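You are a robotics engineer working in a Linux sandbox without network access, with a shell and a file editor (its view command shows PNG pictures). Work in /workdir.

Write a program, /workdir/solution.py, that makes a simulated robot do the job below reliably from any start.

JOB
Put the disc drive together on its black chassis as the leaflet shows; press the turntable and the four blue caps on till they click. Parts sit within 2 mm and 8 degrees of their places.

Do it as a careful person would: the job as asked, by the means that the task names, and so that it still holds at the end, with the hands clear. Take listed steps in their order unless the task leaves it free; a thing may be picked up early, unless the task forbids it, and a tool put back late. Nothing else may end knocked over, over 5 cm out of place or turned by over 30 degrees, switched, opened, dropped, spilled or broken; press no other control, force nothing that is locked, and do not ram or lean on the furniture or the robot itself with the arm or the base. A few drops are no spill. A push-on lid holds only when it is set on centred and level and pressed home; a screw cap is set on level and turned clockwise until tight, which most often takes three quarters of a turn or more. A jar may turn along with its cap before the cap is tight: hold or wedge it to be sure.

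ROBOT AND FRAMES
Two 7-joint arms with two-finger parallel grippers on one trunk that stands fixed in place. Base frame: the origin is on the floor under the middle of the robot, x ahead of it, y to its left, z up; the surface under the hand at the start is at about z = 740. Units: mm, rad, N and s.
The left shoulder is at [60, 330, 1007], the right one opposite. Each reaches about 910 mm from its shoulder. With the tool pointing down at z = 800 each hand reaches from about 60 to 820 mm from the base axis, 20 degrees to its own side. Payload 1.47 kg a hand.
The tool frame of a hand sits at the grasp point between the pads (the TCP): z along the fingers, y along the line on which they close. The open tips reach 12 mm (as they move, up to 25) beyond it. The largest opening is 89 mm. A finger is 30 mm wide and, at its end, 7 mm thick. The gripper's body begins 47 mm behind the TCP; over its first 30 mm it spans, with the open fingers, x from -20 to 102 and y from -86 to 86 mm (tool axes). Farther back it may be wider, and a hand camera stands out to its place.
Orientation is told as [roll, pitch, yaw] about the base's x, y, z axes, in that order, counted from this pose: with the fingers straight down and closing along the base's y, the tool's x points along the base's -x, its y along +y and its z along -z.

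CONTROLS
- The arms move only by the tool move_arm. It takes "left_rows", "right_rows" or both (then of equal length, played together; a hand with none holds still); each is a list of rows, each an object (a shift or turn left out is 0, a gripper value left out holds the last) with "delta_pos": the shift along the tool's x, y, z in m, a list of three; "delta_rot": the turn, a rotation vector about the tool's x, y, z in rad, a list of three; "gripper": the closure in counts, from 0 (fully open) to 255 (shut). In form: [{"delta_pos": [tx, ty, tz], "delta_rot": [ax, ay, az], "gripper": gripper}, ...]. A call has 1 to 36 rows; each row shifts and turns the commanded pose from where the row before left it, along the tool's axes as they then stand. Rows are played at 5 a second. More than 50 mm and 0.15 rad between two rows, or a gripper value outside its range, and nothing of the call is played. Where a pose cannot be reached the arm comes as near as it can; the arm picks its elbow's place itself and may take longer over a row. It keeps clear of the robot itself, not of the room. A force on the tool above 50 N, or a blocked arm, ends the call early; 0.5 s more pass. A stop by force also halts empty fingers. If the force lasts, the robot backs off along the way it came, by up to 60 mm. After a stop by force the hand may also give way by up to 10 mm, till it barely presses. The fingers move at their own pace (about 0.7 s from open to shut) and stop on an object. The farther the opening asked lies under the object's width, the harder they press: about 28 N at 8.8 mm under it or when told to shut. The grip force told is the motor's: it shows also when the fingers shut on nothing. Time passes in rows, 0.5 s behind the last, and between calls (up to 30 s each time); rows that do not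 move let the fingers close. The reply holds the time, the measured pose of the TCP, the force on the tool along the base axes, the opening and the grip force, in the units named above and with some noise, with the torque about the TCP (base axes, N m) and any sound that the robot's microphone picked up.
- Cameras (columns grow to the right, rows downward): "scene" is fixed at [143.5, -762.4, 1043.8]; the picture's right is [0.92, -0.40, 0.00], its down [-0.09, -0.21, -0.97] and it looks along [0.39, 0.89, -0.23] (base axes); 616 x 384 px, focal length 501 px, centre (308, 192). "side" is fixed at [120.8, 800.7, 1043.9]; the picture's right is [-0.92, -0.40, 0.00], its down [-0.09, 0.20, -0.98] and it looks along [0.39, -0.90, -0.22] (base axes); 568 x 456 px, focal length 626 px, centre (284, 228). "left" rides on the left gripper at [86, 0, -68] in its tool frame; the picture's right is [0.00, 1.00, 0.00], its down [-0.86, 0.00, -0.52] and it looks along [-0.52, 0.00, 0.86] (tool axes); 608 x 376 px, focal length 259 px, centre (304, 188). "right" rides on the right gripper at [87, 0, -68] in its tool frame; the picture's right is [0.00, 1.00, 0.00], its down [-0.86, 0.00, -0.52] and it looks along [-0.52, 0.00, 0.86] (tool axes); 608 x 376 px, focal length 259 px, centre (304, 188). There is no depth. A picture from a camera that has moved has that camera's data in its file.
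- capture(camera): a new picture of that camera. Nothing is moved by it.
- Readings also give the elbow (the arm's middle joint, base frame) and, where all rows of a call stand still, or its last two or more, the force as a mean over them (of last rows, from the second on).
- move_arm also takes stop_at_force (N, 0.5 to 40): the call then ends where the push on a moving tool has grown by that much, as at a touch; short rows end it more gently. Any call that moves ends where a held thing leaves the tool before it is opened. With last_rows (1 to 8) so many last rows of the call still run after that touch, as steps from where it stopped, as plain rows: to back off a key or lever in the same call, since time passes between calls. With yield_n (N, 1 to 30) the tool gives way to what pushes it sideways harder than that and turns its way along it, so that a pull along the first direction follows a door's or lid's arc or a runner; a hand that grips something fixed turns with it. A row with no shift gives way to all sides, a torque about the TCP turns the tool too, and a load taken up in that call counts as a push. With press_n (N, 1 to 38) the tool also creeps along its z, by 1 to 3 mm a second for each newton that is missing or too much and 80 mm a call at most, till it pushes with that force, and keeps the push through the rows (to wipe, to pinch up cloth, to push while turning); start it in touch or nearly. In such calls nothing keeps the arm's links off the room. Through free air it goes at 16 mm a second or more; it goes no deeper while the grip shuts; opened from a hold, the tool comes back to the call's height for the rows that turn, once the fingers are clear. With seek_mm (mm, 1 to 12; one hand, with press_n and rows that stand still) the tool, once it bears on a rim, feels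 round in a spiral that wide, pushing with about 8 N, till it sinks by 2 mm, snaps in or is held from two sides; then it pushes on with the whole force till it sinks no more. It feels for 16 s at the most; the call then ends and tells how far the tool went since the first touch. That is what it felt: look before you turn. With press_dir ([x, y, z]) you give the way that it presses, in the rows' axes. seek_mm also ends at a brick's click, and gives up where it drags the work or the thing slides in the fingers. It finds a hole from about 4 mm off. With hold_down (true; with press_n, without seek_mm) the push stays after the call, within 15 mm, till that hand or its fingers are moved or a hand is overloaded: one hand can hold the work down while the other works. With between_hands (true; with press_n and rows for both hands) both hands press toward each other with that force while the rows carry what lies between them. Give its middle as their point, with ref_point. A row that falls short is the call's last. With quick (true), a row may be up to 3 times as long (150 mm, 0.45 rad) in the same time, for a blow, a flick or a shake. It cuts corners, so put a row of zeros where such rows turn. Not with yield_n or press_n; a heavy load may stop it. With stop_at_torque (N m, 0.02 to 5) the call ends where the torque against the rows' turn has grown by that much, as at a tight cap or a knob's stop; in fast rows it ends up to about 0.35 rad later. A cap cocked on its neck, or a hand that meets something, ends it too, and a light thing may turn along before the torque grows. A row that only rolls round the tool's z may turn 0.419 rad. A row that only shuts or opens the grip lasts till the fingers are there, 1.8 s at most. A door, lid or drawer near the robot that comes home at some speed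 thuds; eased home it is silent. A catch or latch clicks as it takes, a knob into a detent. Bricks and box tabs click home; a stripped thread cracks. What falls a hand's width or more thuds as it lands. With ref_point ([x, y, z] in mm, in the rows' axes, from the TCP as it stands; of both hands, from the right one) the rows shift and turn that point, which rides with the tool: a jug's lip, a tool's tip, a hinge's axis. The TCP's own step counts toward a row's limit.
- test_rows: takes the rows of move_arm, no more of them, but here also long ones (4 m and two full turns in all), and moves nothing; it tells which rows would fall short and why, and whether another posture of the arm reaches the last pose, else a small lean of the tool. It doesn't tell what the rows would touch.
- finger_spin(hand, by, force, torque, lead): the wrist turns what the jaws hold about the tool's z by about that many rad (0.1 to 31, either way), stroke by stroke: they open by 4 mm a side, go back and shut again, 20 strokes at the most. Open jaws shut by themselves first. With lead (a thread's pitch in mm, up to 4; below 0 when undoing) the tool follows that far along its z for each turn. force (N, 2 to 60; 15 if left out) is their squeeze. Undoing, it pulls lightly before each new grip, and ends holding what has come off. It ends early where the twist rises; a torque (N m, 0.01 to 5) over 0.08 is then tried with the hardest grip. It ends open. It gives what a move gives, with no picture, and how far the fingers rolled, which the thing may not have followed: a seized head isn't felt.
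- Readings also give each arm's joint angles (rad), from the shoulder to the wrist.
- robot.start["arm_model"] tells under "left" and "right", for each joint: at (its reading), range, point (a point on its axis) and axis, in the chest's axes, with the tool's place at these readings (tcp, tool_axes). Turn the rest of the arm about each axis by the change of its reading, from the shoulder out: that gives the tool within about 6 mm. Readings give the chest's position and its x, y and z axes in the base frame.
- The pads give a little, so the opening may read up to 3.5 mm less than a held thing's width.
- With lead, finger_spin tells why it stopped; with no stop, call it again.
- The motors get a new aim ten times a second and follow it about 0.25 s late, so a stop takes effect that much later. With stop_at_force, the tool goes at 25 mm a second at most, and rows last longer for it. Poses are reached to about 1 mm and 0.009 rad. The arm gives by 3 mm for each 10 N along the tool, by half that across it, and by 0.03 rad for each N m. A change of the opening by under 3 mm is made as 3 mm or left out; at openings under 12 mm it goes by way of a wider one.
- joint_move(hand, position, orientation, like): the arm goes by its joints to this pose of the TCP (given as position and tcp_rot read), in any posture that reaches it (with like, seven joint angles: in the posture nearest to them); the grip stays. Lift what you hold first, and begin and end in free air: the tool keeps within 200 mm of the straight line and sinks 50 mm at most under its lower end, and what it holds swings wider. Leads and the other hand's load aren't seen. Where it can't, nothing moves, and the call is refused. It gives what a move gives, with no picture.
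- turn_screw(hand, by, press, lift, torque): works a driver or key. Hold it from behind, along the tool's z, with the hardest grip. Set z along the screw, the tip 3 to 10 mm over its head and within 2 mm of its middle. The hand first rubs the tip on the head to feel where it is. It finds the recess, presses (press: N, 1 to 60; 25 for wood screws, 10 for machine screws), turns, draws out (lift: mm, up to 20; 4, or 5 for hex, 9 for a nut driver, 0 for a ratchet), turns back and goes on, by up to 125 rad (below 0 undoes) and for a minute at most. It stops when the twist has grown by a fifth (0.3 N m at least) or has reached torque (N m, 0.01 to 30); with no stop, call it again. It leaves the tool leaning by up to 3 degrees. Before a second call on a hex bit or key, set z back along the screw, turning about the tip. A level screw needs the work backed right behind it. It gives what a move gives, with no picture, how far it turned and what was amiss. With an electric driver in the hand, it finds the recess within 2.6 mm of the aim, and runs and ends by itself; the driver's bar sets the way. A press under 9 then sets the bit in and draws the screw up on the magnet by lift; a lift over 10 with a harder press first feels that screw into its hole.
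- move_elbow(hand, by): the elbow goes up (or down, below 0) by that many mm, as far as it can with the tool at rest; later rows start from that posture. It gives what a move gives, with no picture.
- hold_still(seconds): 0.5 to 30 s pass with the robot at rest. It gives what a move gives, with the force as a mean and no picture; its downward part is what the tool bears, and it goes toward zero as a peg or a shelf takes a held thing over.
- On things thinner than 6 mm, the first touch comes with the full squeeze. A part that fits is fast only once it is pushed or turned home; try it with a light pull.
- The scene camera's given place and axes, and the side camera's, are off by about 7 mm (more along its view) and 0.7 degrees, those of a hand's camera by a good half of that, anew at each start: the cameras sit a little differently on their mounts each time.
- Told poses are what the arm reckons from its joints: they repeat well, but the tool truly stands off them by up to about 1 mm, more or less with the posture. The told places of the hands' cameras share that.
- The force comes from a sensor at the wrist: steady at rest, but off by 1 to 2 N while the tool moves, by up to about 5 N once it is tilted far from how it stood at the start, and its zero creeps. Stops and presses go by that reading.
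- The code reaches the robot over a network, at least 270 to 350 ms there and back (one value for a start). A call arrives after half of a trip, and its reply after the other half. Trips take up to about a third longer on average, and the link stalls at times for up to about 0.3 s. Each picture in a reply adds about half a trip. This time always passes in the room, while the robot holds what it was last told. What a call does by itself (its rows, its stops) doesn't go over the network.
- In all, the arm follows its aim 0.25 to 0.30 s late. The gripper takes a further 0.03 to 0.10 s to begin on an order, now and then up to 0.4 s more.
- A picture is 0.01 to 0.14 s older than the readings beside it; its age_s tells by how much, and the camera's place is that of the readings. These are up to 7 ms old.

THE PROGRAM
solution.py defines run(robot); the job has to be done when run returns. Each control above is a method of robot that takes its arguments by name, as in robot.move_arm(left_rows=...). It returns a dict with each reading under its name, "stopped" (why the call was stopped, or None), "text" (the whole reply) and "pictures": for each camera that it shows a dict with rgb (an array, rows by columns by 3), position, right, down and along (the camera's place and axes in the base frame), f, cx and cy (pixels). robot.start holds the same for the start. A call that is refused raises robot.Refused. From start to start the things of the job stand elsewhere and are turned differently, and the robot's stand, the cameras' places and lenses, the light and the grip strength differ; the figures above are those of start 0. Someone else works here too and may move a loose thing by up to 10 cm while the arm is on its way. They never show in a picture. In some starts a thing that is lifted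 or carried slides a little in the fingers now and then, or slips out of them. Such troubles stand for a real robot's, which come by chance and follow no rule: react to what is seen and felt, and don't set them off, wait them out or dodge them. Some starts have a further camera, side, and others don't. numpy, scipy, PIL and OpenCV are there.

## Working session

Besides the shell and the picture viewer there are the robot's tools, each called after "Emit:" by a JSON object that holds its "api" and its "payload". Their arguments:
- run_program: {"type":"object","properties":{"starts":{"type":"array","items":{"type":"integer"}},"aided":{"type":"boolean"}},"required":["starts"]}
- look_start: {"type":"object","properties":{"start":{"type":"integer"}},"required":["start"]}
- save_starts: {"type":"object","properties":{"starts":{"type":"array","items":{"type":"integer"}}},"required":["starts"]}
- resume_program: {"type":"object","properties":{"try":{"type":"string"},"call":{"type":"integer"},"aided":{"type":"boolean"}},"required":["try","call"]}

Start 0 reads:
clock: 0.0
left_position: [452.0, 101.5, 1031.6]
left_tcp_rot: [0.0, -0.001, 0.0]
left_wrist_force: [0.0, 0.0, 0.0]
left_torque: [0.0, 0.0, 0.0]
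left_grip_width: 88.8
left_grip_force: 0.0
left_joint angles: [0.48, -0.086, 0.045, 1.951, 0.003, 1.276, -2.616]
left_elbow: [83.0, 315.0, 1302.9]
right_position: [395.7, -240.5, 1064.0]
right_tcp_rot: [0.0, 0.0, 0.0]
right_wrist_force: [0.0, 0.0, 0.0]
right_torque: [0.0, 0.0, 0.0]
right_grip_width: 88.8
right_grip_force: 0.0
right_joint angles: [1.325, -0.696, -0.756, 2.166, -0.456, 1.527, -2.421]
right_elbow: [56.0, -493.1, 1255.8]
chest position: [-0.0, -0.1, 1007.2]
chest axes: [[1.0, -0.0002, 0.0], [0.0002, 1.0, 0.0], [0.0, 0.0, 1.0]]
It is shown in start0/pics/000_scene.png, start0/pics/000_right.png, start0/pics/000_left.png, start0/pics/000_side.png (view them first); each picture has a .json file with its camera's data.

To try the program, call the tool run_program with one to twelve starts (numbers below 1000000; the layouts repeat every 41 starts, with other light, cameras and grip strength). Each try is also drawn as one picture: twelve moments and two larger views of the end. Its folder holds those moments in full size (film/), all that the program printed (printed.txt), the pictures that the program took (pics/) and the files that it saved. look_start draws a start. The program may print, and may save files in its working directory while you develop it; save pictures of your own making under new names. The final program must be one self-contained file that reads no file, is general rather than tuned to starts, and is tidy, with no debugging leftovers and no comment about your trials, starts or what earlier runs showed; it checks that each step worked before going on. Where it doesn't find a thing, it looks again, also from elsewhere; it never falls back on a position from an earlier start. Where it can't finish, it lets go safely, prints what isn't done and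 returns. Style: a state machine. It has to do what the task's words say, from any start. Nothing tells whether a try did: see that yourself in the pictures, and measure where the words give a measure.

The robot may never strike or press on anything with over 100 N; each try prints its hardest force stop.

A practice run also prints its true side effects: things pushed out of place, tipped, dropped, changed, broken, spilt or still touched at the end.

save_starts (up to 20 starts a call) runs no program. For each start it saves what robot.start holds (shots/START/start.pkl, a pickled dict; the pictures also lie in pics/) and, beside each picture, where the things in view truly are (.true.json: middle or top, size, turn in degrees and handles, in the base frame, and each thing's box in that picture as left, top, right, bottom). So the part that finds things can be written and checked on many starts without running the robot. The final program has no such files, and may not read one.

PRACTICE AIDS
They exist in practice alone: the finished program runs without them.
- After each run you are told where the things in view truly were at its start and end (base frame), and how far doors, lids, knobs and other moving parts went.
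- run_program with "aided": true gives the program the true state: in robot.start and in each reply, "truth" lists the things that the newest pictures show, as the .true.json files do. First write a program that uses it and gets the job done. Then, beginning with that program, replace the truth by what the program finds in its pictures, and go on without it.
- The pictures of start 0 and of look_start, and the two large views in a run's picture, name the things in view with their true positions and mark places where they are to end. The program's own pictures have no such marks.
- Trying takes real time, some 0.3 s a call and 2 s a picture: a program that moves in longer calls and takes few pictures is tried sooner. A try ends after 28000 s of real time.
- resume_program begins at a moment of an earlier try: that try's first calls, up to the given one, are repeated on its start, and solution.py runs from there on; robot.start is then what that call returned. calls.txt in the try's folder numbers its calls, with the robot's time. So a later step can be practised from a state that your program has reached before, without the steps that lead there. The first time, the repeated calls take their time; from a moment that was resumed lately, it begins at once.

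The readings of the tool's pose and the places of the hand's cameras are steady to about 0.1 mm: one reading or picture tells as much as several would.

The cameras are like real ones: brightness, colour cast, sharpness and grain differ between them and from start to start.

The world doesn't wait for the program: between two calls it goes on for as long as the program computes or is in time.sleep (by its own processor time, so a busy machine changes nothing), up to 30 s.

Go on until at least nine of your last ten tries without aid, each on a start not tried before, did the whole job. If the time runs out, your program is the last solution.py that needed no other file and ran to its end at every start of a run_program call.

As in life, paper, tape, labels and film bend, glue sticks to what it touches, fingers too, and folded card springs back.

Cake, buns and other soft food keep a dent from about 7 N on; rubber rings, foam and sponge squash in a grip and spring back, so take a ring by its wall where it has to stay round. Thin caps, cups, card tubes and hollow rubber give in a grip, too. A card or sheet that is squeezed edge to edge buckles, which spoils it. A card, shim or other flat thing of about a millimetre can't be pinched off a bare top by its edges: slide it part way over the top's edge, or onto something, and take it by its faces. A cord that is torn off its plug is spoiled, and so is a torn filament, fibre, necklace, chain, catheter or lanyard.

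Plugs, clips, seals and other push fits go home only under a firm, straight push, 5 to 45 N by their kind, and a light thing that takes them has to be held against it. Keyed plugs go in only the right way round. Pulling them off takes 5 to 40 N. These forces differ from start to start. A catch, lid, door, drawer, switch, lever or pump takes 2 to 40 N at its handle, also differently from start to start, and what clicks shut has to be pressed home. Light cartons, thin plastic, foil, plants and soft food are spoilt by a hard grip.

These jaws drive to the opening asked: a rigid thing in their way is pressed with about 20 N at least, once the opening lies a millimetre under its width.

```bash
cd /workdir; ls -laR . | head -60; cat start0/pics/*.json; nproc; free -g; python3 -c "import cv2, scipy, numpy; print(cv2.__version__, scipy.__version__, numpy.__version__)"; pip list 2>/dev/null
```

```text
.:
total 16
drwxr-xr-x  4 agent agent 4096 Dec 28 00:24 .
drwxr-xr-x 22 root  root  4096 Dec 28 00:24 ..
drwxr-xr-x  2 agent agent 4096 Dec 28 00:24 pics
drwxr-xr-x  3 agent agent 4096 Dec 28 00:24 start0

./pics:
total 8
drwxr-xr-x 2 agent agent 4096 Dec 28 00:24 .
drwxr-xr-x 4 agent agent 4096 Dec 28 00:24 ..

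./start0:
total 12
drwxr-xr-x 3 agent agent 4096 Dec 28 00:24 .
drwxr-xr-x 4 agent agent 4096 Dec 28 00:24 ..
drwxr-xr-x 2 agent agent 4096 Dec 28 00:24 pics

./start0/pics:
total 1424
drwxr-xr-x 2 agent agent   4096 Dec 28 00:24 .
drwxr-xr-x 3 agent agent   4096 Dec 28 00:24 ..
-rw-r--r-- 1 agent agent    193 Jan  1  1970 000_left.json
-rw-r--r-- 1 agent agent 331160 Jan  1  1970 000_left.png
-rw-r--r-- 1 agent agent    196 Jan  1  1970 000_right.json
-rw-r--r-- 1 agent agent 299233 Jan  1  1970 000_right.png
-rw-r--r-- 1 agent agent    196 Jan  1  1970 000_scene.json
-rw-r--r-- 1 agent agent 366466 Jan  1  1970 000_scene.png
-rw-r--r-- 1 agent agent    196 Jan  1  1970 000_side.json
-rw-r--r-- 1 agent agent 428534 Jan  1  1970 000_side.png
{"position": [366.4, 101.4, 1099.3], "right": [-0.0012, 1.0, -0.0013], "down": [0.855, 0.0017, 0.5186], "along": [0.5186, -0.0004, -0.855], "f": 258.9, "cx": 304.0, "cy": 188.0, "age_s": 0.031}{"position": [308.7, -240.8, 1132.4], "right": [-0.0005, 1.0, -0.0018], "down": [0.8553, 0.0013, 0.5181], "along": [0.5181, -0.0012, -0.8553], "f": 258.9, "cx": 304.0, "cy": 188.0, "age_s": 0.029}{"position": [143.5, -762.4, 1043.8], "right": [0.9169, -0.3991, 0.0], "down": [-0.0925, -0.2125, -0.9728], "along": [0.3882, 0.8919, -0.2318], "f": 501.0, "cx": 308.0, "cy": 192.0, "age_s": 0.05}{"position": [120.8, 800.7, 1043.9], "right": [-0.9176, -0.3974, 0.0], "down": [-0.0877, 0.2025, -0.9753], "along": [0.3876, -0.895, -0.2207], "f": 626.4, "cx": 284.0, "cy": 228.0, "age_s": 0.034}2
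               total        used        free      shared  buff/cache   available
Mem:               3           0           3           0           0           3
Swap:              0           0           0
4.12.0 1.16.1 2.3.5
```

View /workdir/start0/pics/000_scene.png

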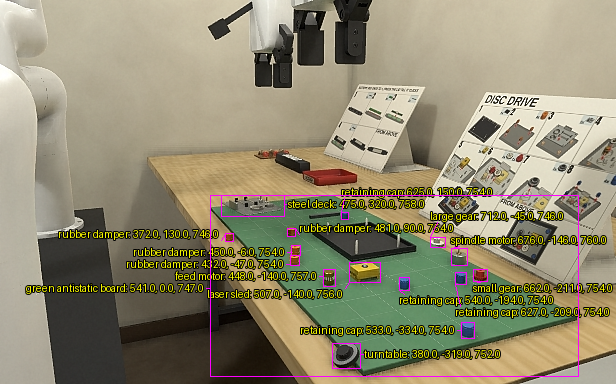

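View /workdir/start0/pics/000_right.png

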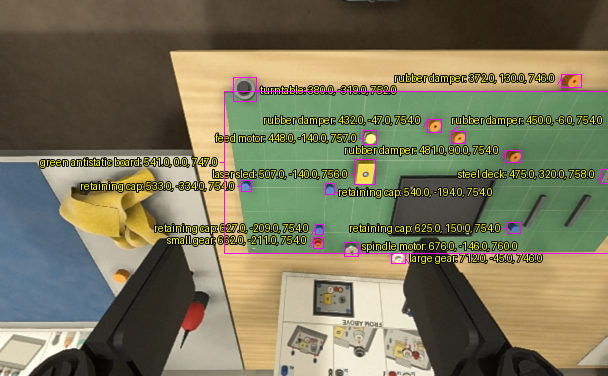

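View /workdir/start0/pics/000_left.png

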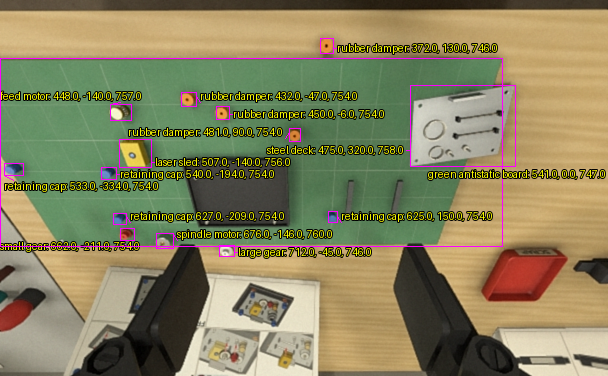

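View /workdir/start0/pics/000_side.png

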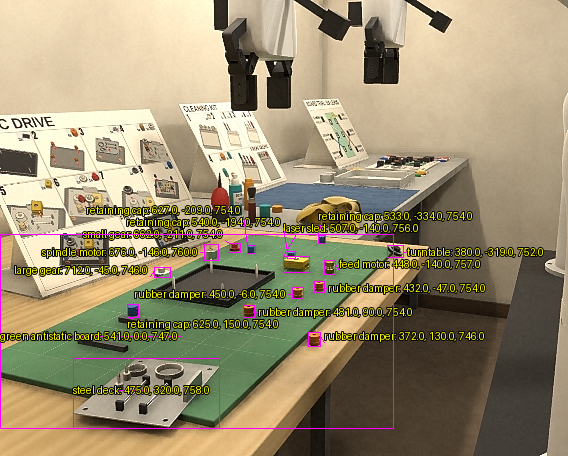

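Emit:
{"api": "save_starts", "payload": {"starts": [0,1,2,3,4,5,6,7,8,9,10,11,12,13,14,15,16,17,18,19]}}

```text
shots/0: start.pkl, pics/000_scene.true.json, pics/000_right.true.json, pics/000_left.true.json, pics/000_side.true.json
shots/1: start.pkl, pics/000_scene.true.json, pics/000_right.true.json, pics/000_left.true.json, pics/000_side.true.json
shots/2: start.pkl, pics/000_scene.true.json, pics/000_right.true.json, pics/000_left.true.json, pics/000_side.true.json
shots/3: start.pkl, pics/000_scene.true.json, pics/000_right.true.json, pics/000_left.true.json, pics/000_side.true.json
shots/4: start.pkl, pics/000_scene.true.json, pics/000_right.true.json, pics/000_left.true.json, pics/000_side.true.json
shots/5: start.pkl, pics/000_scene.true.json, pics/000_right.true.json, pics/000_left.true.json, pics/000_side.true.json
shots/6: start.pkl, pics/000_scene.true.json, pics/000_right.true.json, pics/000_left.true.json, pics/000_side.true.json
shots/7: start.pkl, pics/000_scene.true.json, pics/000_right.true.json, pics/000_left.true.json, pics/000_side.true.json
shots/8: start.pkl, pics/000_scene.true.json, pics/000_right.true.json, pics/000_left.true.json, pics/000_side.true.json
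shots/9: start.pkl, pics/000_scene.true.json, pics/000_right.true.json, pics/000_left.true.json, pics/000_side.true.json
shots/10: start.pkl, pics/000_scene.true.json, pics/000_right.true.json, pics/000_left.true.json, pics/000_side.true.json
shots/11: start.pkl, pics/000_scene.true.json, pics/000_right.true.json, pics/000_left.true.json, pics/000_side.true.json
shots/12: start.pkl, pics/000_scene.true.json, pics/000_right.true.json, pics/000_left.true.json, pics/000_side.true.json
shots/13: start.pkl, pics/000_scene.true.json, pics/000_right.true.json, pics/000_left.true.json, pics/000_side.true.json
shots/14: start.pkl, pics/000_scene.true.json, pics/000_right.true.json, pics/000_left.true.json, pics/000_side.true.json
shots/15: start.pkl, pics/000_scene.true.json, pics/000_right.true.json, pics/000_left.true.json, pics/000_side.true.json
shots/16: start.pkl, pics/000_scene.true.json, pics/000_right.true.json, pics/000_left.true.json, pics/000_side.true.json
shots/17: start.pkl, pics/000_scene.true.json, pics/000_right.true.json, pics/000_left.true.json, pics/000_side.true.json
shots/18: start.pkl, pics/000_scene.true.json, pics/000_right.true.json, pics/000_left.true.json, pics/000_side.true.json
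shots/19: start.pkl, pics/000_scene.true.json, pics/000_right.true.json, pics/000_left.true.json, pics/000_side.true.json
```

Emit:
{"api": "save_starts", "payload": {"starts": [20,21,22,23,24,25,26,27,28,29,30,31,32,33,34,35,36,37,38,39]}}

```text
shots/20: start.pkl, pics/000_scene.true.json, pics/000_right.true.json, pics/000_left.true.json, pics/000_side.true.json
shots/21: start.pkl, pics/000_scene.true.json, pics/000_right.true.json, pics/000_left.true.json, pics/000_side.true.json
shots/22: start.pkl, pics/000_scene.true.json, pics/000_right.true.json, pics/000_left.true.json, pics/000_side.true.json
shots/23: start.pkl, pics/000_scene.true.json, pics/000_right.true.json, pics/000_left.true.json, pics/000_side.true.json
shots/24: start.pkl, pics/000_scene.true.json, pics/000_right.true.json, pics/000_left.true.json, pics/000_side.true.json
shots/25: start.pkl, pics/000_scene.true.json, pics/000_right.true.json, pics/000_left.true.json, pics/000_side.true.json
shots/26: start.pkl, pics/000_scene.true.json, pics/000_right.true.json, pics/000_left.true.json, pics/000_side.true.json
shots/27: start.pkl, pics/000_scene.true.json, pics/000_right.true.json, pics/000_left.true.json, pics/000_side.true.json
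shots/28: start.pkl, pics/000_scene.true.json, pics/000_right.true.json, pics/000_left.true.json, pics/000_side.true.json
shots/29: start.pkl, pics/000_scene.true.json, pics/000_right.true.json, pics/000_left.true.json, pics/000_side.true.json
shots/30: start.pkl, pics/000_scene.true.json, pics/000_right.true.json, pics/000_left.true.json, pics/000_side.true.json
shots/31: start.pkl, pics/000_scene.true.json, pics/000_right.true.json, pics/000_left.true.json, pics/000_side.true.json
shots/32: start.pkl, pics/000_scene.true.json, pics/000_right.true.json, pics/000_left.true.json, pics/000_side.true.json
shots/33: start.pkl, pics/000_scene.true.json, pics/000_right.true.json, pics/000_left.true.json, pics/000_side.true.json
shots/34: start.pkl, pics/000_scene.true.json, pics/000_right.true.json, pics/000_left.true.json, pics/000_side.true.json
shots/35: start.pkl, pics/000_scene.true.json, pics/000_right.true.json, pics/000_left.true.json, pics/000_side.true.json
shots/36: start.pkl, pics/000_scene.true.json, pics/000_right.true.json, pics/000_left.true.json, pics/000_side.true.json
shots/37: start.pkl, pics/000_scene.true.json, pics/000_right.true.json, pics/000_left.true.json, pics/000_side.true.json
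shots/38: start.pkl, pics/000_scene.true.json, pics/000_right.true.json, pics/000_left.true.json, pics/000_side.true.json
shots/39: start.pkl, pics/000_scene.true.json, pics/000_right.true.json, pics/000_left.true.json, pics/000_side.true.json
```

```bash
cd /workdir; ls -R shots/0; cat shots/0/pics/000_left.true.json; echo; python3 -c "
import pickle,pprint
d=pickle.load(open('shots/0/start.pkl','rb'))
for k,v in d.items():
    if k=='pictures':
        for c,p in v.items(): print(c,{a:(b if a!='rgb' else b.shape) for a,b in p.items()})
    else: print(k,repr(v))
"
```

```text
shots/0:
pics
start.pkl

shots/0/pics:
000_left.json
000_left.png
000_left.true.json
000_right.json
000_right.png
000_right.true.json
000_scene.json
000_scene.png
000_scene.true.json
000_side.json
000_side.png
000_side.true.json
{"time_s": 0.0, "things": [{"name": "rubber damper", "centre": [372.0, 130.0, 746.0], "size": [15.0, 15.0, 12.0], "yaw": 145.0, "tilt": 0, "foot_top_z": [740.0, 752.0], "box": [320, 38, 333, 53]}, {"name": "rubber damper", "centre": [481.0, 90.0, 754.0], "size": [15.0, 15.0, 12.0], "yaw": -81.0, "tilt": 0, "foot_top_z": [748.0, 760.0], "box": [289, 128, 300, 141]}, {"name": "rubber damper", "centre": [450.0, -6.0, 754.0], "size": [15.0, 15.0, 12.0], "yaw": 138.0, "tilt": 0, "foot_top_z": [748.0, 760.0], "box": [216, 106, 229, 119]}, {"name": "rubber damper", "centre": [432.0, -47.0, 754.0], "size": [15.0, 15.0, 12.0], "yaw": 73.0, "tilt": 0, "foot_top_z": [748.0, 760.0], "box": [181, 92, 196, 106]}, {"name": "steel deck", "centre": [475.0, 320.0, 758.0], "size": [128.0, 98.0, 20.0], "yaw": 99.0, "tilt": 0, "foot_top_z": [748.0, 768.0], "box": [410, 85, 515, 166]}, {"name": "spindle motor", "centre": [676.0, -146.0, 760.0], "size": [24.0, 24.0, 25.0], "yaw": -34.0, "tilt":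 0, "foot_top_z": [748.0, 773.0], "box": [156, 233, 173, 248]}, {"name": "feed motor", "centre": [448.0, -140.0, 757.0], "size": [16.0, 16.0, 19.0], "yaw": 120.0, "tilt": 0, "foot_top_z": [748.0, 767.0], "box": [110, 104, 131, 120]}, {"name": "small gear", "centre": [662.0, -211.0, 754.0], "size": [17.0, 17.0, 13.0], "yaw": -125.0, "tilt": 0, "foot_top_z": [748.0, 761.0], "box": [120, 228, 134, 240]}, {"name": "large gear", "centre": [712.0, -45.0, 746.0], "size": [24.0, 24.0, 13.0], "yaw": 99.0, "tilt": 0, "foot_top_z": [740.0, 753.0], "box": [219, 245, 234, 256]}, {"name": "laser sled", "centre": [507.0, -140.0, 756.0], "size": [26.0, 36.0, 17.0], "yaw": 89.0, "tilt": 0, "foot_top_z": [748.0, 765.0], "box": [119, 139, 151, 167]}, {"name": "retaining cap", "centre": [625.0, 150.0, 754.0], "size": [14.0, 14.0, 13.0], "yaw": -35.0, "tilt": 0, "foot_top_z": [748.0, 761.0], "box": [328, 211, 337, 222]}, {"name": "retaining cap", "centre": [533.0, -334.0, 754.0], "size": [14.0, 14.0, 13.0], "yaw": 109.0, "tilt": 0, "foot_top_z": [748.0, 761.0], "box": [4, 163, 23, 175]}, {"name": "retaining cap", "centre": [540.0, -194.0, 754.0], "size": [14.0, 14.0, 13.0], "yaw": 91.0, "tilt": 0, "foot_top_z": [748.0, 761.0], "box": [101, 167, 116, 179]}, {"name": "retaining cap", "centre": [627.0, -209.0, 754.0], "size": [14.0, 14.0, 13.0], "yaw": 62.0, "tilt": 0, "foot_top_z": [748.0, 761.0], "box": [113, 213, 126, 224]}, {"name": "turntable", "centre": [380.0, -319.0, 752.0], "size": [30.0, 30.0, 12.0], "yaw": -110.0, "tilt": 28, "foot_top_z": [737.0, 766.0]}, {"name": "green antistatic board", "centre": [541.0, 0.0, 747.0], "size": [700.0, 310.0, 15.0], "yaw": -90.0, "tilt": 0, "foot_top_z": [740.0, 755.0], "box": [0, 58, 502, 246]}]}
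stopped None
text 'clock: 0.0\nleft_position: [452.0, 101.5, 1031.6]\nleft_tcp_rot: [0.0, -0.001, 0.0]\nleft_wrist_force: [0.0, 0.0, 0.0]\nleft_torque: [0.0, 0.0, 0.0]\nleft_grip_width: 88.8\nleft_grip_force: 0.0\nleft_joint angles: [0.48, -0.086, 0.045, 1.951, 0.003, 1.276, -2.616]\nleft_elbow: [83.0, 315.0, 1302.9]\nright_position: [395.7, -240.5, 1064.0]\nright_tcp_rot: [0.0, 0.0, 0.0]\nright_wrist_force: [0.0, 0.0, 0.0]\nright_torque: [0.0, 0.0, 0.0]\nright_grip_width: 88.8\nright_grip_force: 0.0\nright_joint angles: [1.325, -0.696, -0.756, 2.166, -0.456, 1.527, -2.421]\nright_elbow: [56.0, -493.1, 1255.8]\nchest position: [-0.0, -0.1, 1007.2]\nchest axes: [[1.0, -0.0002, 0.0], [0.0002, 1.0, 0.0], [0.0, 0.0, 1.0]]'
clock 0.0
left_position [452.0, 101.5, 1031.6]
left_tcp_rot [0.0, -0.001, 0.0]
left_wrist_force [0.0, 0.0, 0.0]
left_torque [0.0, 0.0, 0.0]
left_grip_width 88.8
left_grip_force 0.0
left_joint angles [0.48, -0.086, 0.045, 1.951, 0.003, 1.276, -2.616]
left_elbow [83.0, 315.0, 1302.9]
right_position [395.7, -240.5, 1064.0]
right_tcp_rot [0.0, 0.0, 0.0]
right_wrist_force [0.0, 0.0, 0.0]
right_torque [0.0, 0.0, 0.0]
right_grip_width 88.8
right_grip_force 0.0
right_joint angles [1.325, -0.696, -0.756, 2.166, -0.456, 1.527, -2.421]
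right_elbow [56.0, -493.1, 1255.8]
chest position [-0.0, -0.1, 1007.2]
chest axes [[1.0, -0.0002, 0.0], [0.0002, 1.0, 0.0], [0.0, 0.0, 1.0]]
scene {'position': array([ 143.5, -762.4, 1043.8]), 'right': array([ 0.9169, -0.3991,  0.    ]), 'down': array([-0.0925, -0.2125, -0.9728]), 'along': array([ 0.3882,  0.8919, -0.2318]), 'f': 501.0, 'cx': 308.0, 'cy': 192.0, 'age_s': 0.05, 'rgb': (384, 616, 3)}
right {'position': array([ 308.7, -240.8, 1132.4]), 'right': array([-5.0e-04,  1.0e+00, -1.8e-03]), 'down': array([0.8553, 0.0013, 0.5181]), 'along': array([ 0.5181, -0.0012, -0.8553]), 'f': 258.9, 'cx': 304.0, 'cy': 188.0, 'age_s': 0.029, 'rgb': (376, 608, 3)}
left {'position': array([ 366.4,  101.4, 1099.3]), 'right': array([-0.0012,  1.    , -0.0013]), 'down': array([0.855 , 0.0017, 0.5186]), 'along': array([ 5.186e-01, -4.000e-04, -8.550e-01]), 'f': 258.9, 'cx': 304.0, 'cy': 188.0, 'age_s': 0.031, 'rgb': (376, 608, 3)}
side {'position': array([ 120.8,  800.7, 1043.9]), 'right': array([-0.9176, -0.3974,  0.    ]), 'down': array([-0.0877,  0.2025, -0.9753]), 'along': array([ 0.3876, -0.895 , -0.2207]), 'f': 626.4, 'cx': 284.0, 'cy': 228.0, 'age_s': 0.034, 'rgb': (456, 568, 3)}
arm_model {'left': {'at': [0.48066, -0.08604, 0.04538, 1.95075, 0.00297, 1.27618, -2.61607], 'range': [[-3.05433, 3.05433], [-2.02458, 2.05949], [-3.05433, 3.05433], [-0.05236, 3.15905], [-3.05433, 3.05433], [-1.65806, 3.10669], [-3.05433, 3.05433]], 'point': [[60.0, 330.0, 0.0], [60.0, 330.0, 0.0], [37.7, 341.7, 291.9], [82.9, 315.4, 296.4], [385.9, 139.7, 271.4], [385.9, 139.7, 271.4], [451.8, 101.6, 174.4]], 'axis': [[0.0, 0.0, -1.0], [0.4624, 0.8867, 0.0], [0.0763, -0.0398, -0.9963], [0.502, 0.8649, 0.0039], [-0.8284, 0.4795, 0.2897], [0.5012, 0.8653, 0.001], [-0.0012, -0.0005, 1.0]], 'slides': [False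, False, False, False, False, False, False], 'tcp': [451.9, 101.7, 24.6], 'tool_axes': [[-1.0, -0.0005, -0.0012], [-0.0005, 1.0, 0.0005], [0.0012, 0.0005, -1.0]]}, 'right': {'at': [1.32401, -0.69604, -0.75538, 2.16665, -0.45588, 1.52629, -2.4213], 'range': [[-3.05433, 3.05433], [-2.02458, 2.05949], [-3.05433, 3.05433], [-0.05236, 3.15905], [-3.05433, 3.05433], [-1.65806, 3.10669], [-3.05433, 3.05433]], 'point': [[60.0, -330.0, 0.0], [60.0, -330.0, 0.0], [14.1, -512.2, 224.8], [56.2, -492.5, 249.3], [338.2, -290.5, 303.7], [338.2, -290.5, 303.7], [395.4, -240.4, 206.7]], 'axis': [[0.0, 0.0, 1.0], [-0.9697, 0.2442, 0.0], [-0.1566, -0.6218, 0.7674], [-0.5774, 0.688, 0.4396], [0.7511, 0.6587, -0.0444], [-0.6594, 0.7518, -0.0002], [0.0002, -0.0001, -1.0]], 'slides': [False, False, False, False, False, False, False], 'tcp': [395.4, -240.4, 56.9], 'tool_axes': [[-1.0, 0.0003, -0.0002], [0.0003, 1.0, -0.0001], [0.0002, -0.0001, -1.0]]}}
```

```bash
cd /workdir; cat > /tmp/a.py <<'E'
import json,glob,pickle
for s in range(40):
    d=pickle.load(open(f'shots/{s}/start.pkl','rb'))
    th={}
    for f in glob.glob(f'shots/{s}/pics/*.true.json'):
        for t in json.load(open(f))['things']:
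            th[(t['name'],tuple(t['centre']))]=t
    print('==',s,list(d['pictures']),d['left_position'],d['right_position'],d['chest position'],d['chest axes'][0],[ (p['f'],p['rgb'].shape[:2]) for p in d['pictures'].values()])
    if s<6:
      for k,t in sorted(th.items()):
        print('   ',t['name'],t['centre'],t['size'],t['yaw'],t['tilt'],t['foot_top_z'],{a:b for a,b in t.items() if a not in ('name','centre','size','yaw','tilt','foot_top_z','box')})
E
python3 /tmp/a.py
```

```text
== 0 ['scene', 'right', 'left', 'side'] [452.0, 101.5, 1031.6] [395.7, -240.5, 1064.0] [-0.0, -0.1, 1007.2] [1.0, -0.0002, 0.0] [(501.0, (384, 616)), (258.9, (376, 608)), (258.9, (376, 608)), (626.4, (456, 568))]
    feed motor [448.0, -140.0, 757.0] [16.0, 16.0, 19.0] 120.0 0 [748.0, 767.0] {}
    green antistatic board [541.0, 0.0, 747.0] [700.0, 310.0, 15.0] -90.0 0 [740.0, 755.0] {}
    large gear [712.0, -45.0, 746.0] [24.0, 24.0, 13.0] 99.0 0 [740.0, 753.0] {}
    laser sled [507.0, -140.0, 756.0] [26.0, 36.0, 17.0] 89.0 0 [748.0, 765.0] {}
    retaining cap [533.0, -334.0, 754.0] [14.0, 14.0, 13.0] 109.0 0 [748.0, 761.0] {}
    retaining cap [540.0, -194.0, 754.0] [14.0, 14.0, 13.0] 91.0 0 [748.0, 761.0] {}
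    retaining cap [625.0, 150.0, 754.0] [14.0, 14.0, 13.0] -35.0 0 [748.0, 761.0] {}
    retaining cap [627.0, -209.0, 754.0] [14.0, 14.0, 13.0] 62.0 0 [748.0, 761.0] {}
    rubber damper [372.0, 130.0, 746.0] [15.0, 15.0, 12.0] 145.0 0 [740.0, 752.0] {}
    rubber damper [432.0, -47.0, 754.0] [15.0, 15.0, 12.0] 73.0 0 [748.0, 760.0] {}
    rubber damper [450.0, -6.0, 754.0] [15.0, 15.0, 12.0] 138.0 0 [748.0, 760.0] {}
    rubber damper [481.0, 90.0, 754.0] [15.0, 15.0, 12.0] -81.0 0 [748.0, 760.0] {}
    small gear [662.0, -211.0, 754.0] [17.0, 17.0, 13.0] -125.0 0 [748.0, 761.0] {}
    spindle motor [676.0, -146.0, 760.0] [24.0, 24.0, 25.0] -34.0 0 [748.0, 773.0] {}
    steel deck [475.0, 320.0, 758.0] [128.0, 98.0, 20.0] 99.0 0 [748.0, 768.0] {}
    turntable [380.0, -319.0, 752.0] [30.0, 30.0, 12.0] -110.0 28 [737.0, 766.0] {}
== 1 ['scene', 'right', 'left', 'side'] [449.4, 112.6, 983.1] [413.1, -207.8, 1072.8] [0.1, 0.2, 1007.2] [1.0, -0.0002, 0.0] [(500.5, (384, 616)), (258.9, (376, 608)), (258.9, (376, 608)), (613.3, (456, 568))]
    feed motor [564.0, -343.0, 757.0] [16.0, 16.0, 19.0] -35.0 0 [748.0, 767.0] {}
    green antistatic board [641.0, 0.0, 747.0] [700.0, 310.0, 15.0] -90.0 0 [740.0, 755.0] {}
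    large gear [472.0, -292.0, 746.0] [24.0, 24.0, 13.0] 138.0 0 [740.0, 753.0] {}
    laser sled [618.0, -151.0, 756.0] [26.0, 36.0, 17.0] 21.0 0 [748.0, 765.0] {}
    retaining cap [470.0, 191.0, 746.0] [14.0, 14.0, 13.0] 179.0 0 [740.0, 753.0] {}
    retaining cap [495.0, -147.0, 754.0] [14.0, 14.0, 13.0] -156.0 0 [748.0, 761.0] {}
    retaining cap [624.0, -305.0, 754.0] [14.0, 14.0, 13.0] 148.0 0 [748.0, 761.0] {}
    retaining cap [722.0, -180.0, 754.0] [14.0, 14.0, 13.0] 7.0 0 [748.0, 761.0] {}
    rubber damper [496.0, 300.0, 754.0] [15.0, 15.0, 12.0] -43.0 0 [748.0, 760.0] {}
    rubber damper [548.0, -33.0, 754.0] [15.0, 15.0, 12.0] 30.0 0 [748.0, 760.0] {}
    rubber damper [605.0, 100.0, 754.0] [15.0, 15.0, 12.0] -91.0 0 [748.0, 760.0] {}
    rubber damper [812.0, 24.0, 746.0] [15.0, 15.0, 12.0] 145.0 0 [740.0, 752.0] {}
    small gear [564.0, -84.0, 754.0] [17.0, 17.0, 13.0] -118.0 0 [748.0, 761.0] {}
    spindle motor [677.0, -119.0, 760.0] [24.0, 24.0, 25.0] 141.0 0 [748.0, 773.0] {}
    steel deck [748.0, 265.0, 763.0] [128.0, 98.0, 20.0] -53.0 6 [748.0, 778.0] {}
    turntable [575.0, 17.0, 754.0] [30.0, 30.0, 12.0] -113.0 0 [748.0, 759.0] {}
== 2 ['scene', 'right', 'left', 'side'] [379.0, 98.6, 1064.2] [386.2, -255.6, 1091.7] [-0.0, -0.0, 1007.1] [1.0, -0.0002, 0.0] [(510.1, (384, 616)), (258.9, (376, 608)), (258.9, (376, 608)), (559.1, (456, 568))]
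    feed motor [637.0, -311.0, 757.0] [16.0, 16.0, 19.0] -141.0 0 [748.0, 767.0] {}
    green antistatic board [491.0, 0.0, 747.0] [700.0, 310.0, 15.0] -90.0 0 [740.0, 755.0] {}
    large gear [401.0, -364.0, 746.0] [24.0, 24.0, 13.0] -160.0 0 [740.0, 753.0] {}
    laser sled [321.0, -256.0, 753.0] [26.0, 36.0, 17.0] 104.0 14 [740.0, 765.0] {}
    retaining cap [324.0, 51.0, 747.0] [14.0, 14.0, 13.0] -93.0 90 [739.0, 755.0] {}
    retaining cap [406.0, -225.0, 754.0] [14.0, 14.0, 13.0] 85.0 0 [748.0, 761.0] {}
    retaining cap [565.0, -121.0, 754.0] [14.0, 14.0, 13.0] -99.0 0 [748.0, 761.0] {}
    retaining cap [637.0, -168.0, 754.0] [14.0, 14.0, 13.0] -117.0 0 [748.0, 761.0] {}
    rubber damper [322.0, 144.0, 747.0] [15.0, 15.0, 12.0] 88.0 90 [737.0, 757.0] {}
    rubber damper [377.0, -46.0, 754.0] [15.0, 15.0, 12.0] 13.0 0 [748.0, 760.0] {}
    rubber damper [414.0, 174.0, 754.0] [15.0, 15.0, 12.0] 170.0 0 [748.0, 760.0] {}
    rubber damper [532.0, 306.0, 754.0] [15.0, 15.0, 12.0] 69.0 0 [748.0, 760.0] {}
    small gear [342.0, -45.0, 754.0] [17.0, 17.0, 13.0] -179.0 0 [748.0, 761.0] {}
    spindle motor [397.0, 9.0, 760.0] [24.0, 24.0, 25.0] -6.0 0 [748.0, 773.0] {}
    steel deck [582.0, 165.0, 764.0] [128.0, 98.0, 20.0] -152.0 7 [748.0, 780.0] {}
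    turntable [426.0, -63.0, 754.0] [30.0, 30.0, 12.0] 56.0 0 [748.0, 759.0] {}
== 3 ['scene', 'right', 'left', 'side'] [451.0, 104.6, 1021.4] [388.6, -251.7, 1066.6] [0.1, 0.2, 1006.9] [1.0, -0.0002, 0.0] [(527.5, (384, 616)), (258.9, (376, 608)), (258.9, (376, 608)), (530.1, (456, 568))]
    feed motor [375.0, -312.0, 749.0] [16.0, 16.0, 19.0] -167.0 0 [740.0, 759.0] {}
    green antistatic board [541.0, -50.0, 747.0] [700.0, 310.0, 15.0] -90.0 0 [740.0, 755.0] {}
    large gear [618.0, -307.0, 754.0] [24.0, 24.0, 13.0] 38.0 0 [748.0, 761.0] {}
    laser sled [477.0, -32.0, 756.0] [26.0, 36.0, 17.0] 62.0 0 [748.0, 765.0] {}
    retaining cap [371.0, -100.0, 747.0] [14.0, 14.0, 13.0] -84.0 87 [737.0, 756.0] {}
    retaining cap [450.0, -211.0, 754.0] [14.0, 14.0, 13.0] -105.0 0 [748.0, 761.0] {}
    retaining cap [491.0, -212.0, 754.0] [14.0, 14.0, 13.0] -104.0 0 [748.0, 761.0] {}
    retaining cap [685.0, -111.0, 754.0] [14.0, 14.0, 13.0] 92.0 0 [748.0, 761.0] {}
    rubber damper [373.0, 98.0, 746.0] [15.0, 15.0, 12.0] -101.0 0 [740.0, 752.0] {}
    rubber damper [376.0, -59.0, 746.0] [15.0, 15.0, 12.0] 123.0 0 [740.0, 752.0] {}
    rubber damper [474.0, 45.0, 754.0] [15.0, 15.0, 12.0] 143.0 0 [748.0, 760.0] {}
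    rubber damper [485.0, -91.0, 754.0] [15.0, 15.0, 12.0] 150.0 0 [748.0, 760.0] {}
    small gear [371.0, -206.0, 746.0] [17.0, 17.0, 13.0] -65.0 0 [740.0, 753.0] {}
    spindle motor [644.0, 76.0, 760.0] [24.0, 24.0, 25.0] 36.0 0 [748.0, 773.0] {}
    steel deck [584.0, 230.0, 763.0] [128.0, 98.0, 20.0] 60.0 4 [747.0, 779.0] {}
    turntable [681.0, -153.0, 754.0] [30.0, 30.0, 12.0] 39.0 0 [748.0, 759.0] {}
== 4 ['scene', 'right', 'left', 'side'] [430.0, 171.3, 1000.3] [428.9, -172.5, 1025.4] [0.1, 0.1, 1006.9] [1.0, -0.0002, 0.0] [(482.7, (384, 616)), (258.9, (376, 608)), (258.9, (376, 608)), (626.4, (456, 568))]
    feed motor [411.0, -293.0, 757.0] [16.0, 16.0, 19.0] -128.0 0 [748.0, 767.0] {}
    green antistatic board [491.0, 50.0, 747.0] [700.0, 310.0, 15.0] -90.0 0 [740.0, 755.0] {}
    large gear [366.0, 149.0, 754.0] [24.0, 24.0, 13.0] -98.0 0 [748.0, 761.0] {}
    laser sled [639.0, -78.0, 756.0] [26.0, 36.0, 17.0] -38.0 0 [748.0, 765.0] {}
    retaining cap [323.0, -214.0, 746.0] [14.0, 14.0, 13.0] -23.0 0 [740.0, 753.0] {}
    retaining cap [437.0, 110.0, 754.0] [14.0, 14.0, 13.0] -83.0 0 [748.0, 761.0] {}
    retaining cap [475.0, -102.0, 754.0] [14.0, 14.0, 13.0] 12.0 0 [748.0, 761.0] {}
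    retaining cap [654.0, -150.0, 746.0] [14.0, 14.0, 13.0] -109.0 0 [740.0, 753.0] {}
    rubber damper [375.0, 101.0, 754.0] [15.0, 15.0, 12.0] -13.0 0 [748.0, 760.0] {}
    rubber damper [559.0, 151.0, 754.0] [15.0, 15.0, 12.0] -74.0 0 [748.0, 760.0] {}
    rubber damper [580.0, 187.0, 754.0] [15.0, 15.0, 12.0] -5.0 0 [748.0, 760.0] {}
    rubber damper [612.0, 223.0, 754.0] [15.0, 15.0, 12.0] -177.0 0 [748.0, 760.0] {}
    small gear [445.0, 179.0, 754.0] [17.0, 17.0, 13.0] -30.0 0 [748.0, 761.0] {}
    spindle motor [624.0, 57.0, 760.0] [24.0, 24.0, 25.0] 109.0 0 [748.0, 773.0] {}
    steel deck [490.0, 319.0, 763.0] [128.0, 98.0, 20.0] 87.0 6 [748.0, 778.0] {}
    turntable [547.0, -209.0, 754.0] [30.0, 30.0, 12.0] -26.0 0 [748.0, 759.0] {}
== 5 ['scene', 'right', 'left', 'side'] [412.8, 209.3, 1028.6] [437.4, -151.2, 1003.3] [-0.1, -0.1, 1006.9] [1.0, -0.0002, 0.0] [(444.5, (384, 616)), (258.9, (376, 608)), (258.9, (376, 608)), (626.4, (456, 568))]
    feed motor [584.0, -83.0, 757.0] [16.0, 16.0, 19.0] 114.0 0 [748.0, 767.0] {}
    green antistatic board [491.0, 50.0, 747.0] [700.0, 310.0, 15.0] -90.0 0 [740.0, 755.0] {}
    large gear [582.0, 167.0, 754.0] [24.0, 24.0, 13.0] -128.0 0 [748.0, 761.0] {}
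    laser sled [396.0, 8.0, 756.0] [26.0, 36.0, 17.0] 39.0 0 [748.0, 765.0] {}
    retaining cap [345.0, -33.0, 754.0] [14.0, 14.0, 13.0] 5.0 0 [748.0, 761.0] {}
    retaining cap [366.0, -222.0, 754.0] [14.0, 14.0, 13.0] -111.0 0 [748.0, 761.0] {}
    retaining cap [406.0, -238.0, 754.0] [14.0, 14.0, 13.0] 71.0 0 [748.0, 761.0] {}
    retaining cap [535.0, -294.0, 754.0] [14.0, 14.0, 13.0] -143.0 0 [748.0, 761.0] {}
    rubber damper [321.0, 327.0, 746.0] [15.0, 15.0, 12.0] 163.0 0 [740.0, 752.0] {}
    rubber damper [357.0, 105.0, 754.0] [15.0, 15.0, 12.0] -24.0 0 [748.0, 760.0] {}
    rubber damper [435.0, 114.0, 754.0] [15.0, 15.0, 12.0] 120.0 0 [748.0, 760.0] {}
    rubber damper [483.0, -127.0, 754.0] [15.0, 15.0, 12.0] 77.0 0 [748.0, 760.0] {}
    small gear [352.0, -287.0, 754.0] [17.0, 17.0, 13.0] -104.0 0 [748.0, 761.0] {}
    spindle motor [430.0, -76.0, 760.0] [24.0, 24.0, 25.0] -66.0 0 [748.0, 773.0] {}
    steel deck [519.0, 323.0, 764.0] [128.0, 98.0, 20.0] -60.0 4 [748.0, 780.0] {}
    turntable [511.0, -240.0, 754.0] [30.0, 30.0, 12.0] 158.0 0 [748.0, 759.0] {}
== 6 ['scene', 'right', 'left', 'side'] [460.7, 41.4, 1005.4] [418.2, -418.8, 1039.5] [-0.0, 0.0, 1007.0] [1.0, -0.0002, 0.0] [(527.5, (384, 616)), (258.9, (376, 608)), (258.9, (376, 608)), (543.8, (456, 568))]
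== 7 ['scene', 'right', 'left', 'side'] [443.1, 134.0, 1004.9] [385.5, -256.3, 1092.0] [0.0, 0.1, 1007.0] [1.0, -0.0002, 0.0] [(485.4, (384, 616)), (258.9, (376, 608)), (258.9, (376, 608)), (626.4, (456, 568))]
== 8 ['scene', 'right', 'left', 'side'] [452.4, 98.0, 1012.0] [394.7, -242.6, 1044.4] [-0.1, -0.0, 1007.0] [1.0, -0.0002, 0.0] [(516.9, (384, 616)), (258.9, (376, 608)), (258.9, (376, 608)), (591.6, (456, 568))]
== 9 ['scene', 'right', 'left', 'side'] [451.9, 99.9, 1038.7] [432.0, -261.6, 1083.0] [-0.1, 0.2, 1006.9] [1.0, -0.0002, 0.0] [(501.0, (384, 616)), (258.9, (376, 608)), (258.9, (376, 608)), (603.1, (456, 568))]
== 10 ['scene', 'right', 'left', 'side'] [389.6, 41.4, 1070.1] [464.3, -311.7, 987.1] [-0.2, 0.0, 1007.1] [1.0, -0.0002, 0.0] [(527.5, (384, 616)), (258.9, (376, 608)), (258.9, (376, 608)), (626.4, (456, 568))]
== 11 ['scene', 'right', 'left', 'side'] [382.9, 82.8, 1079.0] [422.0, -326.7, 1018.1] [0.2, 0.2, 1007.1] [1.0, -0.0002, 0.0] [(527.5, (384, 616)), (258.9, (376, 608)), (258.9, (376, 608)), (545.2, (456, 568))]
== 12 ['scene', 'right', 'left', 'side'] [419.3, 355.0, 1030.3] [462.2, -20.4, 1082.4] [0.1, 0.1, 1007.3] [1.0, 0.0, 0.0] [(479.6, (384, 616)), (258.9, (376, 608)), (258.9, (376, 608)), (602.8, (456, 568))]
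== 13 ['scene', 'right', 'left', 'side'] [417.8, 328.7, 1065.7] [390.2, -35.2, 1066.1] [0.1, -0.0, 1006.9] [1.0, -0.0002, 0.0] [(455.6, (384, 616)), (258.9, (376, 608)), (258.9, (376, 608)), (535.7, (456, 568))]
== 14 ['scene', 'right', 'left', 'side'] [432.5, 164.3, 1029.5] [409.9, -215.1, 1027.4] [-0.1, 0.1, 1007.1] [1.0, -0.0002, 0.0] [(496.6, (384, 616)), (258.9, (376, 608)), (258.9, (376, 608)), (594.6, (456, 568))]
== 15 ['scene', 'right', 'left', 'side'] [430.3, 170.6, 1071.6] [487.4, -291.3, 1009.3] [-0.2, -0.0, 1007.0] [1.0, -0.0002, 0.0] [(448.9, (384, 616)), (258.9, (376, 608)), (258.9, (376, 608)), (538.2, (456, 568))]
== 16 ['scene', 'right', 'left', 'side'] [438.2, 149.5, 1003.8] [433.7, -266.6, 1010.7] [0.0, -0.0, 1007.0] [1.0, -0.0002, 0.0] [(527.5, (384, 616)), (258.9, (376, 608)), (258.9, (376, 608)), (548.3, (456, 568))]
== 17 ['scene', 'right', 'left', 'side'] [454.5, 88.3, 1040.7] [412.5, -286.8, 1018.4] [-0.0, -0.1, 1007.1] [1.0, -0.0002, 0.0] [(442.1, (384, 616)), (258.9, (376, 608)), (258.9, (376, 608)), (626.4, (456, 568))]
== 18 ['scene', 'right', 'left', 'side'] [363.6, 145.2, 1088.9] [429.1, -173.3, 1050.0] [-0.1, -0.0, 1006.9] [1.0, -0.0002, 0.0] [(505.6, (384, 616)), (258.9, (376, 608)), (258.9, (376, 608)), (626.4, (456, 568))]
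== 19 ['scene', 'right', 'left', 'side'] [461.5, 34.7, 988.0] [486.2, -431.3, 1002.5] [0.1, -0.1, 1007.1] [1.0, -0.0002, 0.0] [(471.9, (384, 616)), (258.9, (376, 608)), (258.9, (376, 608)), (581.4, (456, 568))]
== 20 ['scene', 'right', 'left', 'side'] [389.2, 41.0, 1091.8] [386.3, -255.0, 1091.9] [-0.2, 0.1, 1006.9] [1.0, -0.0002, 0.0] [(515.3, (384, 616)), (258.9, (376, 608)), (258.9, (376, 608)), (552.3, (456, 568))]
== 21 ['scene', 'right', 'left', 'side'] [446.1, 123.8, 1004.3] [384.3, -257.4, 1086.1] [0.0, 0.2, 1007.1] [1.0, -0.0002, 0.0] [(475.6, (384, 616)), (258.9, (376, 608)), (258.9, (376, 608)), (577.4, (456, 568))]
== 22 ['scene', 'right', 'left', 'side'] [460.9, 39.8, 997.6] [405.9, -283.1, 1091.8] [-0.1, 0.1, 1007.2] [1.0, -0.0002, 0.0] [(446.6, (384, 616)), (258.9, (376, 608)), (258.9, (376, 608)), (626.4, (456, 568))]
== 23 ['scene', 'right', 'left', 'side'] [436.3, 153.7, 1003.4] [552.6, -256.5, 988.9] [-0.1, 0.0, 1006.9] [1.0, -0.0002, 0.0] [(524.7, (384, 616)), (258.9, (376, 608)), (258.9, (376, 608)), (611.9, (456, 568))]
== 24 ['scene', 'right', 'left', 'side'] [386.6, 61.3, 1081.4] [391.2, -247.8, 1092.1] [-0.0, -0.1, 1007.1] [1.0, -0.0002, 0.0] [(519.3, (384, 616)), (258.9, (376, 608)), (258.9, (376, 608)), (577.2, (456, 568))]
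== 25 ['scene', 'right', 'left', 'side'] [478.6, 185.0, 987.7] [435.2, -237.9, 1081.5] [0.1, 0.0, 1007.1] [1.0, -0.0002, 0.0] [(500.0, (384, 616)), (258.9, (376, 608)), (258.9, (376, 608)), (626.4, (456, 568))]
== 26 ['scene', 'right', 'left', 'side'] [442.4, 134.7, 1043.9] [410.6, -213.9, 1076.1] [-0.1, 0.2, 1007.1] [1.0, -0.0002, 0.0] [(497.3, (384, 616)), (258.9, (376, 608)), (258.9, (376, 608)), (572.9, (456, 568))]
== 27 ['scene', 'right', 'left', 'side'] [386.7, 60.3, 1060.6] [410.8, -211.1, 1080.7] [0.1, 0.0, 1006.9] [1.0, -0.0002, 0.0] [(527.5, (384, 616)), (258.9, (376, 608)), (258.9, (376, 608)), (616.5, (456, 568))]
== 28 ['scene', 'right', 'left', 'side'] [381.9, 86.9, 1074.1] [428.3, -307.9, 1011.7] [-0.0, -0.1, 1007.0] [1.0, -0.0002, 0.0] [(483.4, (384, 616)), (258.9, (376, 608)), (258.9, (376, 608)), (546.7, (456, 568))]
== 29 ['scene', 'right', 'left', 'side'] [477.6, 239.7, 1008.1] [580.0, -329.3, 988.5] [0.1, -0.1, 1007.1] [1.0, 0.0, 0.0] [(482.6, (384, 616)), (258.9, (376, 608)), (258.9, (376, 608)), (588.2, (456, 568))]
== 30 ['scene', 'right', 'left', 'side'] [444.1, 130.0, 989.9] [408.6, -217.3, 1051.5] [0.0, 0.0, 1007.1] [1.0, -0.0002, 0.0] [(449.5, (384, 616)), (258.9, (376, 608)), (258.9, (376, 608)), (543.4, (456, 568))]
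== 31 ['scene', 'right', 'left', 'side'] [444.2, 128.7, 1055.8] [574.1, -303.2, 989.2] [-0.1, 0.1, 1007.0] [1.0, 0.0, 0.0] [(527.5, (384, 616)), (258.9, (376, 608)), (258.9, (376, 608)), (626.4, (456, 568))]
== 32 ['scene', 'right', 'left', 'side'] [441.3, 139.5, 1034.3] [427.9, -175.8, 1055.7] [-0.0, -0.1, 1007.0] [1.0, -0.0002, 0.0] [(493.3, (384, 616)), (258.9, (376, 608)), (258.9, (376, 608)), (619.6, (456, 568))]
== 33 ['scene', 'right', 'left', 'side'] [553.8, 363.0, 1008.6] [380.9, -93.4, 1063.1] [-0.1, 0.1, 1007.0] [1.0, -0.0002, 0.0] [(520.3, (384, 616)), (258.9, (376, 608)), (258.9, (376, 608)), (596.1, (456, 568))]
== 34 ['scene', 'right', 'left', 'side'] [440.7, 141.0, 1060.2] [433.4, -227.2, 992.2] [0.0, -0.1, 1007.0] [1.0, -0.0002, 0.0] [(451.3, (384, 616)), (258.9, (376, 608)), (258.9, (376, 608)), (626.4, (456, 568))]
== 35 ['scene', 'right', 'left', 'side'] [444.4, 127.6, 989.1] [420.2, -195.3, 1087.1] [-0.2, -0.1, 1007.1] [1.0, -0.0002, 0.0] [(496.4, (384, 616)), (258.9, (376, 608)), (258.9, (376, 608)), (626.4, (456, 568))]
== 36 ['scene', 'right', 'left', 'side'] [446.6, 121.1, 1056.7] [386.9, -254.2, 1064.7] [0.0, -0.0, 1006.9] [1.0, -0.0002, 0.0] [(506.9, (384, 616)), (258.9, (376, 608)), (258.9, (376, 608)), (584.2, (456, 568))]
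== 37 ['scene', 'right', 'left', 'side'] [472.4, 248.9, 1001.3] [443.7, -129.7, 1052.2] [0.0, 0.1, 1007.0] [1.0, 0.0, 0.0] [(471.9, (384, 616)), (258.9, (376, 608)), (258.9, (376, 608)), (601.0, (456, 568))]
== 38 ['scene', 'right', 'left', 'side'] [458.5, 61.2, 982.6] [451.9, -380.0, 1038.7] [0.2, -0.1, 1007.2] [1.0, 0.0, 0.0] [(499.0, (384, 616)), (258.9, (376, 608)), (258.9, (376, 608)), (582.3, (456, 568))]
== 39 ['scene', 'right', 'left', 'side'] [449.6, 109.9, 1002.9] [424.5, -185.3, 1029.4] [-0.2, 0.2, 1007.1] [1.0, -0.0002, 0.0] [(520.8, (384, 616)), (258.9, (376, 608)), (258.9, (376, 608)), (601.6, (456, 568))]
```

```bash
cd /workdir; cat > /tmp/a.py <<'E'
import json,glob,pickle
for s in range(40):
    th={}
    for f in glob.glob(f'shots/{s}/pics/*.true.json'):
        for t in json.load(open(f))['things']:
            th[(t['name'],tuple(t['centre']))]=t
    b=[t for t in th.values() if 'board' in t['name']][0]
    d=[t for t in th.values() if 'deck' in t['name']][0]
    P=[t for t in th.values() if 'board' not in t['name']]
    print(s,len(P),'board',b['centre'][:2],b['yaw'],'deck',d['centre'],d['yaw'],d['tilt'],'x',min(t['centre'][0] for t in P),max(t['centre'][0] for t in P),'y',min(t['centre'][1] for t in P),max(t['centre'][1] for t in P),[(t['name'].split()[-1] if 'gear' not in t['name'] and 'motor' not in t['name'] else t['name'],t['tilt']) for t in P if t['tilt']>0 and t is not d])
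E
python3 /tmp/a.py
python3 -c "
from PIL import Image
im=Image.open('shots/0/pics/000_scene.png').crop((440,80,616,290)).resize((1056,1260),Image.LANCZOS); im.save('/tmp/l.png')
"
```

```text
0 15 board [541.0, 0.0] -90.0 deck [475.0, 320.0, 758.0] 99.0 0 x 372.0 712.0 y -334.0 320.0 [('turntable', 28)]
1 15 board [641.0, 0.0] -90.0 deck [748.0, 265.0, 763.0] -53.0 6 x 470.0 812.0 y -343.0 300.0 []
2 15 board [491.0, 0.0] -90.0 deck [582.0, 165.0, 764.0] -152.0 7 x 321.0 637.0 y -364.0 306.0 [('damper', 90), ('sled', 14), ('cap', 90)]
3 15 board [541.0, -50.0] -90.0 deck [584.0, 230.0, 763.0] 60.0 4 x 371.0 685.0 y -312.0 230.0 [('cap', 87)]
4 15 board [491.0, 50.0] -90.0 deck [490.0, 319.0, 763.0] 87.0 6 x 323.0 654.0 y -293.0 319.0 []
5 15 board [491.0, 50.0] -90.0 deck [519.0, 323.0, 764.0] -60.0 4 x 321.0 584.0 y -294.0 327.0 []
6 15 board [591.0, -100.0] -90.0 deck [635.0, 94.0, 765.0] -109.0 0 x 428.0 760.0 y -412.0 115.0 [('damper', 90)]
7 15 board [541.0, -100.0] -90.0 deck [593.0, 152.0, 765.0] 91.0 0 x 372.0 710.0 y -424.0 213.0 []
8 15 board [591.0, 0.0] -90.0 deck [595.0, 278.0, 763.0] 39.0 6 x 422.0 766.0 y -321.0 333.0 [('feed motor', 92)]
9 15 board [591.0, 50.0] -90.0 deck [698.0, 281.0, 763.0] -66.0 6 x 424.0 763.0 y -314.0 281.0 [('feed motor', 92), ('turntable', 18)]
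10 15 board [641.0, -50.0] -90.0 deck [684.0, 249.0, 762.0] 86.0 4 x 490.0 818.0 y -413.0 249.0 [('spindle motor', 90), ('turntable', 33)]
11 15 board [491.0, -50.0] -90.0 deck [515.0, 208.0, 765.0] -55.0 5 x 331.0 659.0 y -396.0 288.0 [('large gear', 38), ('sled', 14)]Traceback (most recent call last):
  File "/tmp/a.py", line 7, in <module>
    b=[t for t in th.values() if 'board' in t['name']][0]
      ~~~~~~~~~~~~~~~~~~~~~~~~~~~~~~~~~~~~~~~~~~~~~~~~^^^
IndexError: list index out of range
```

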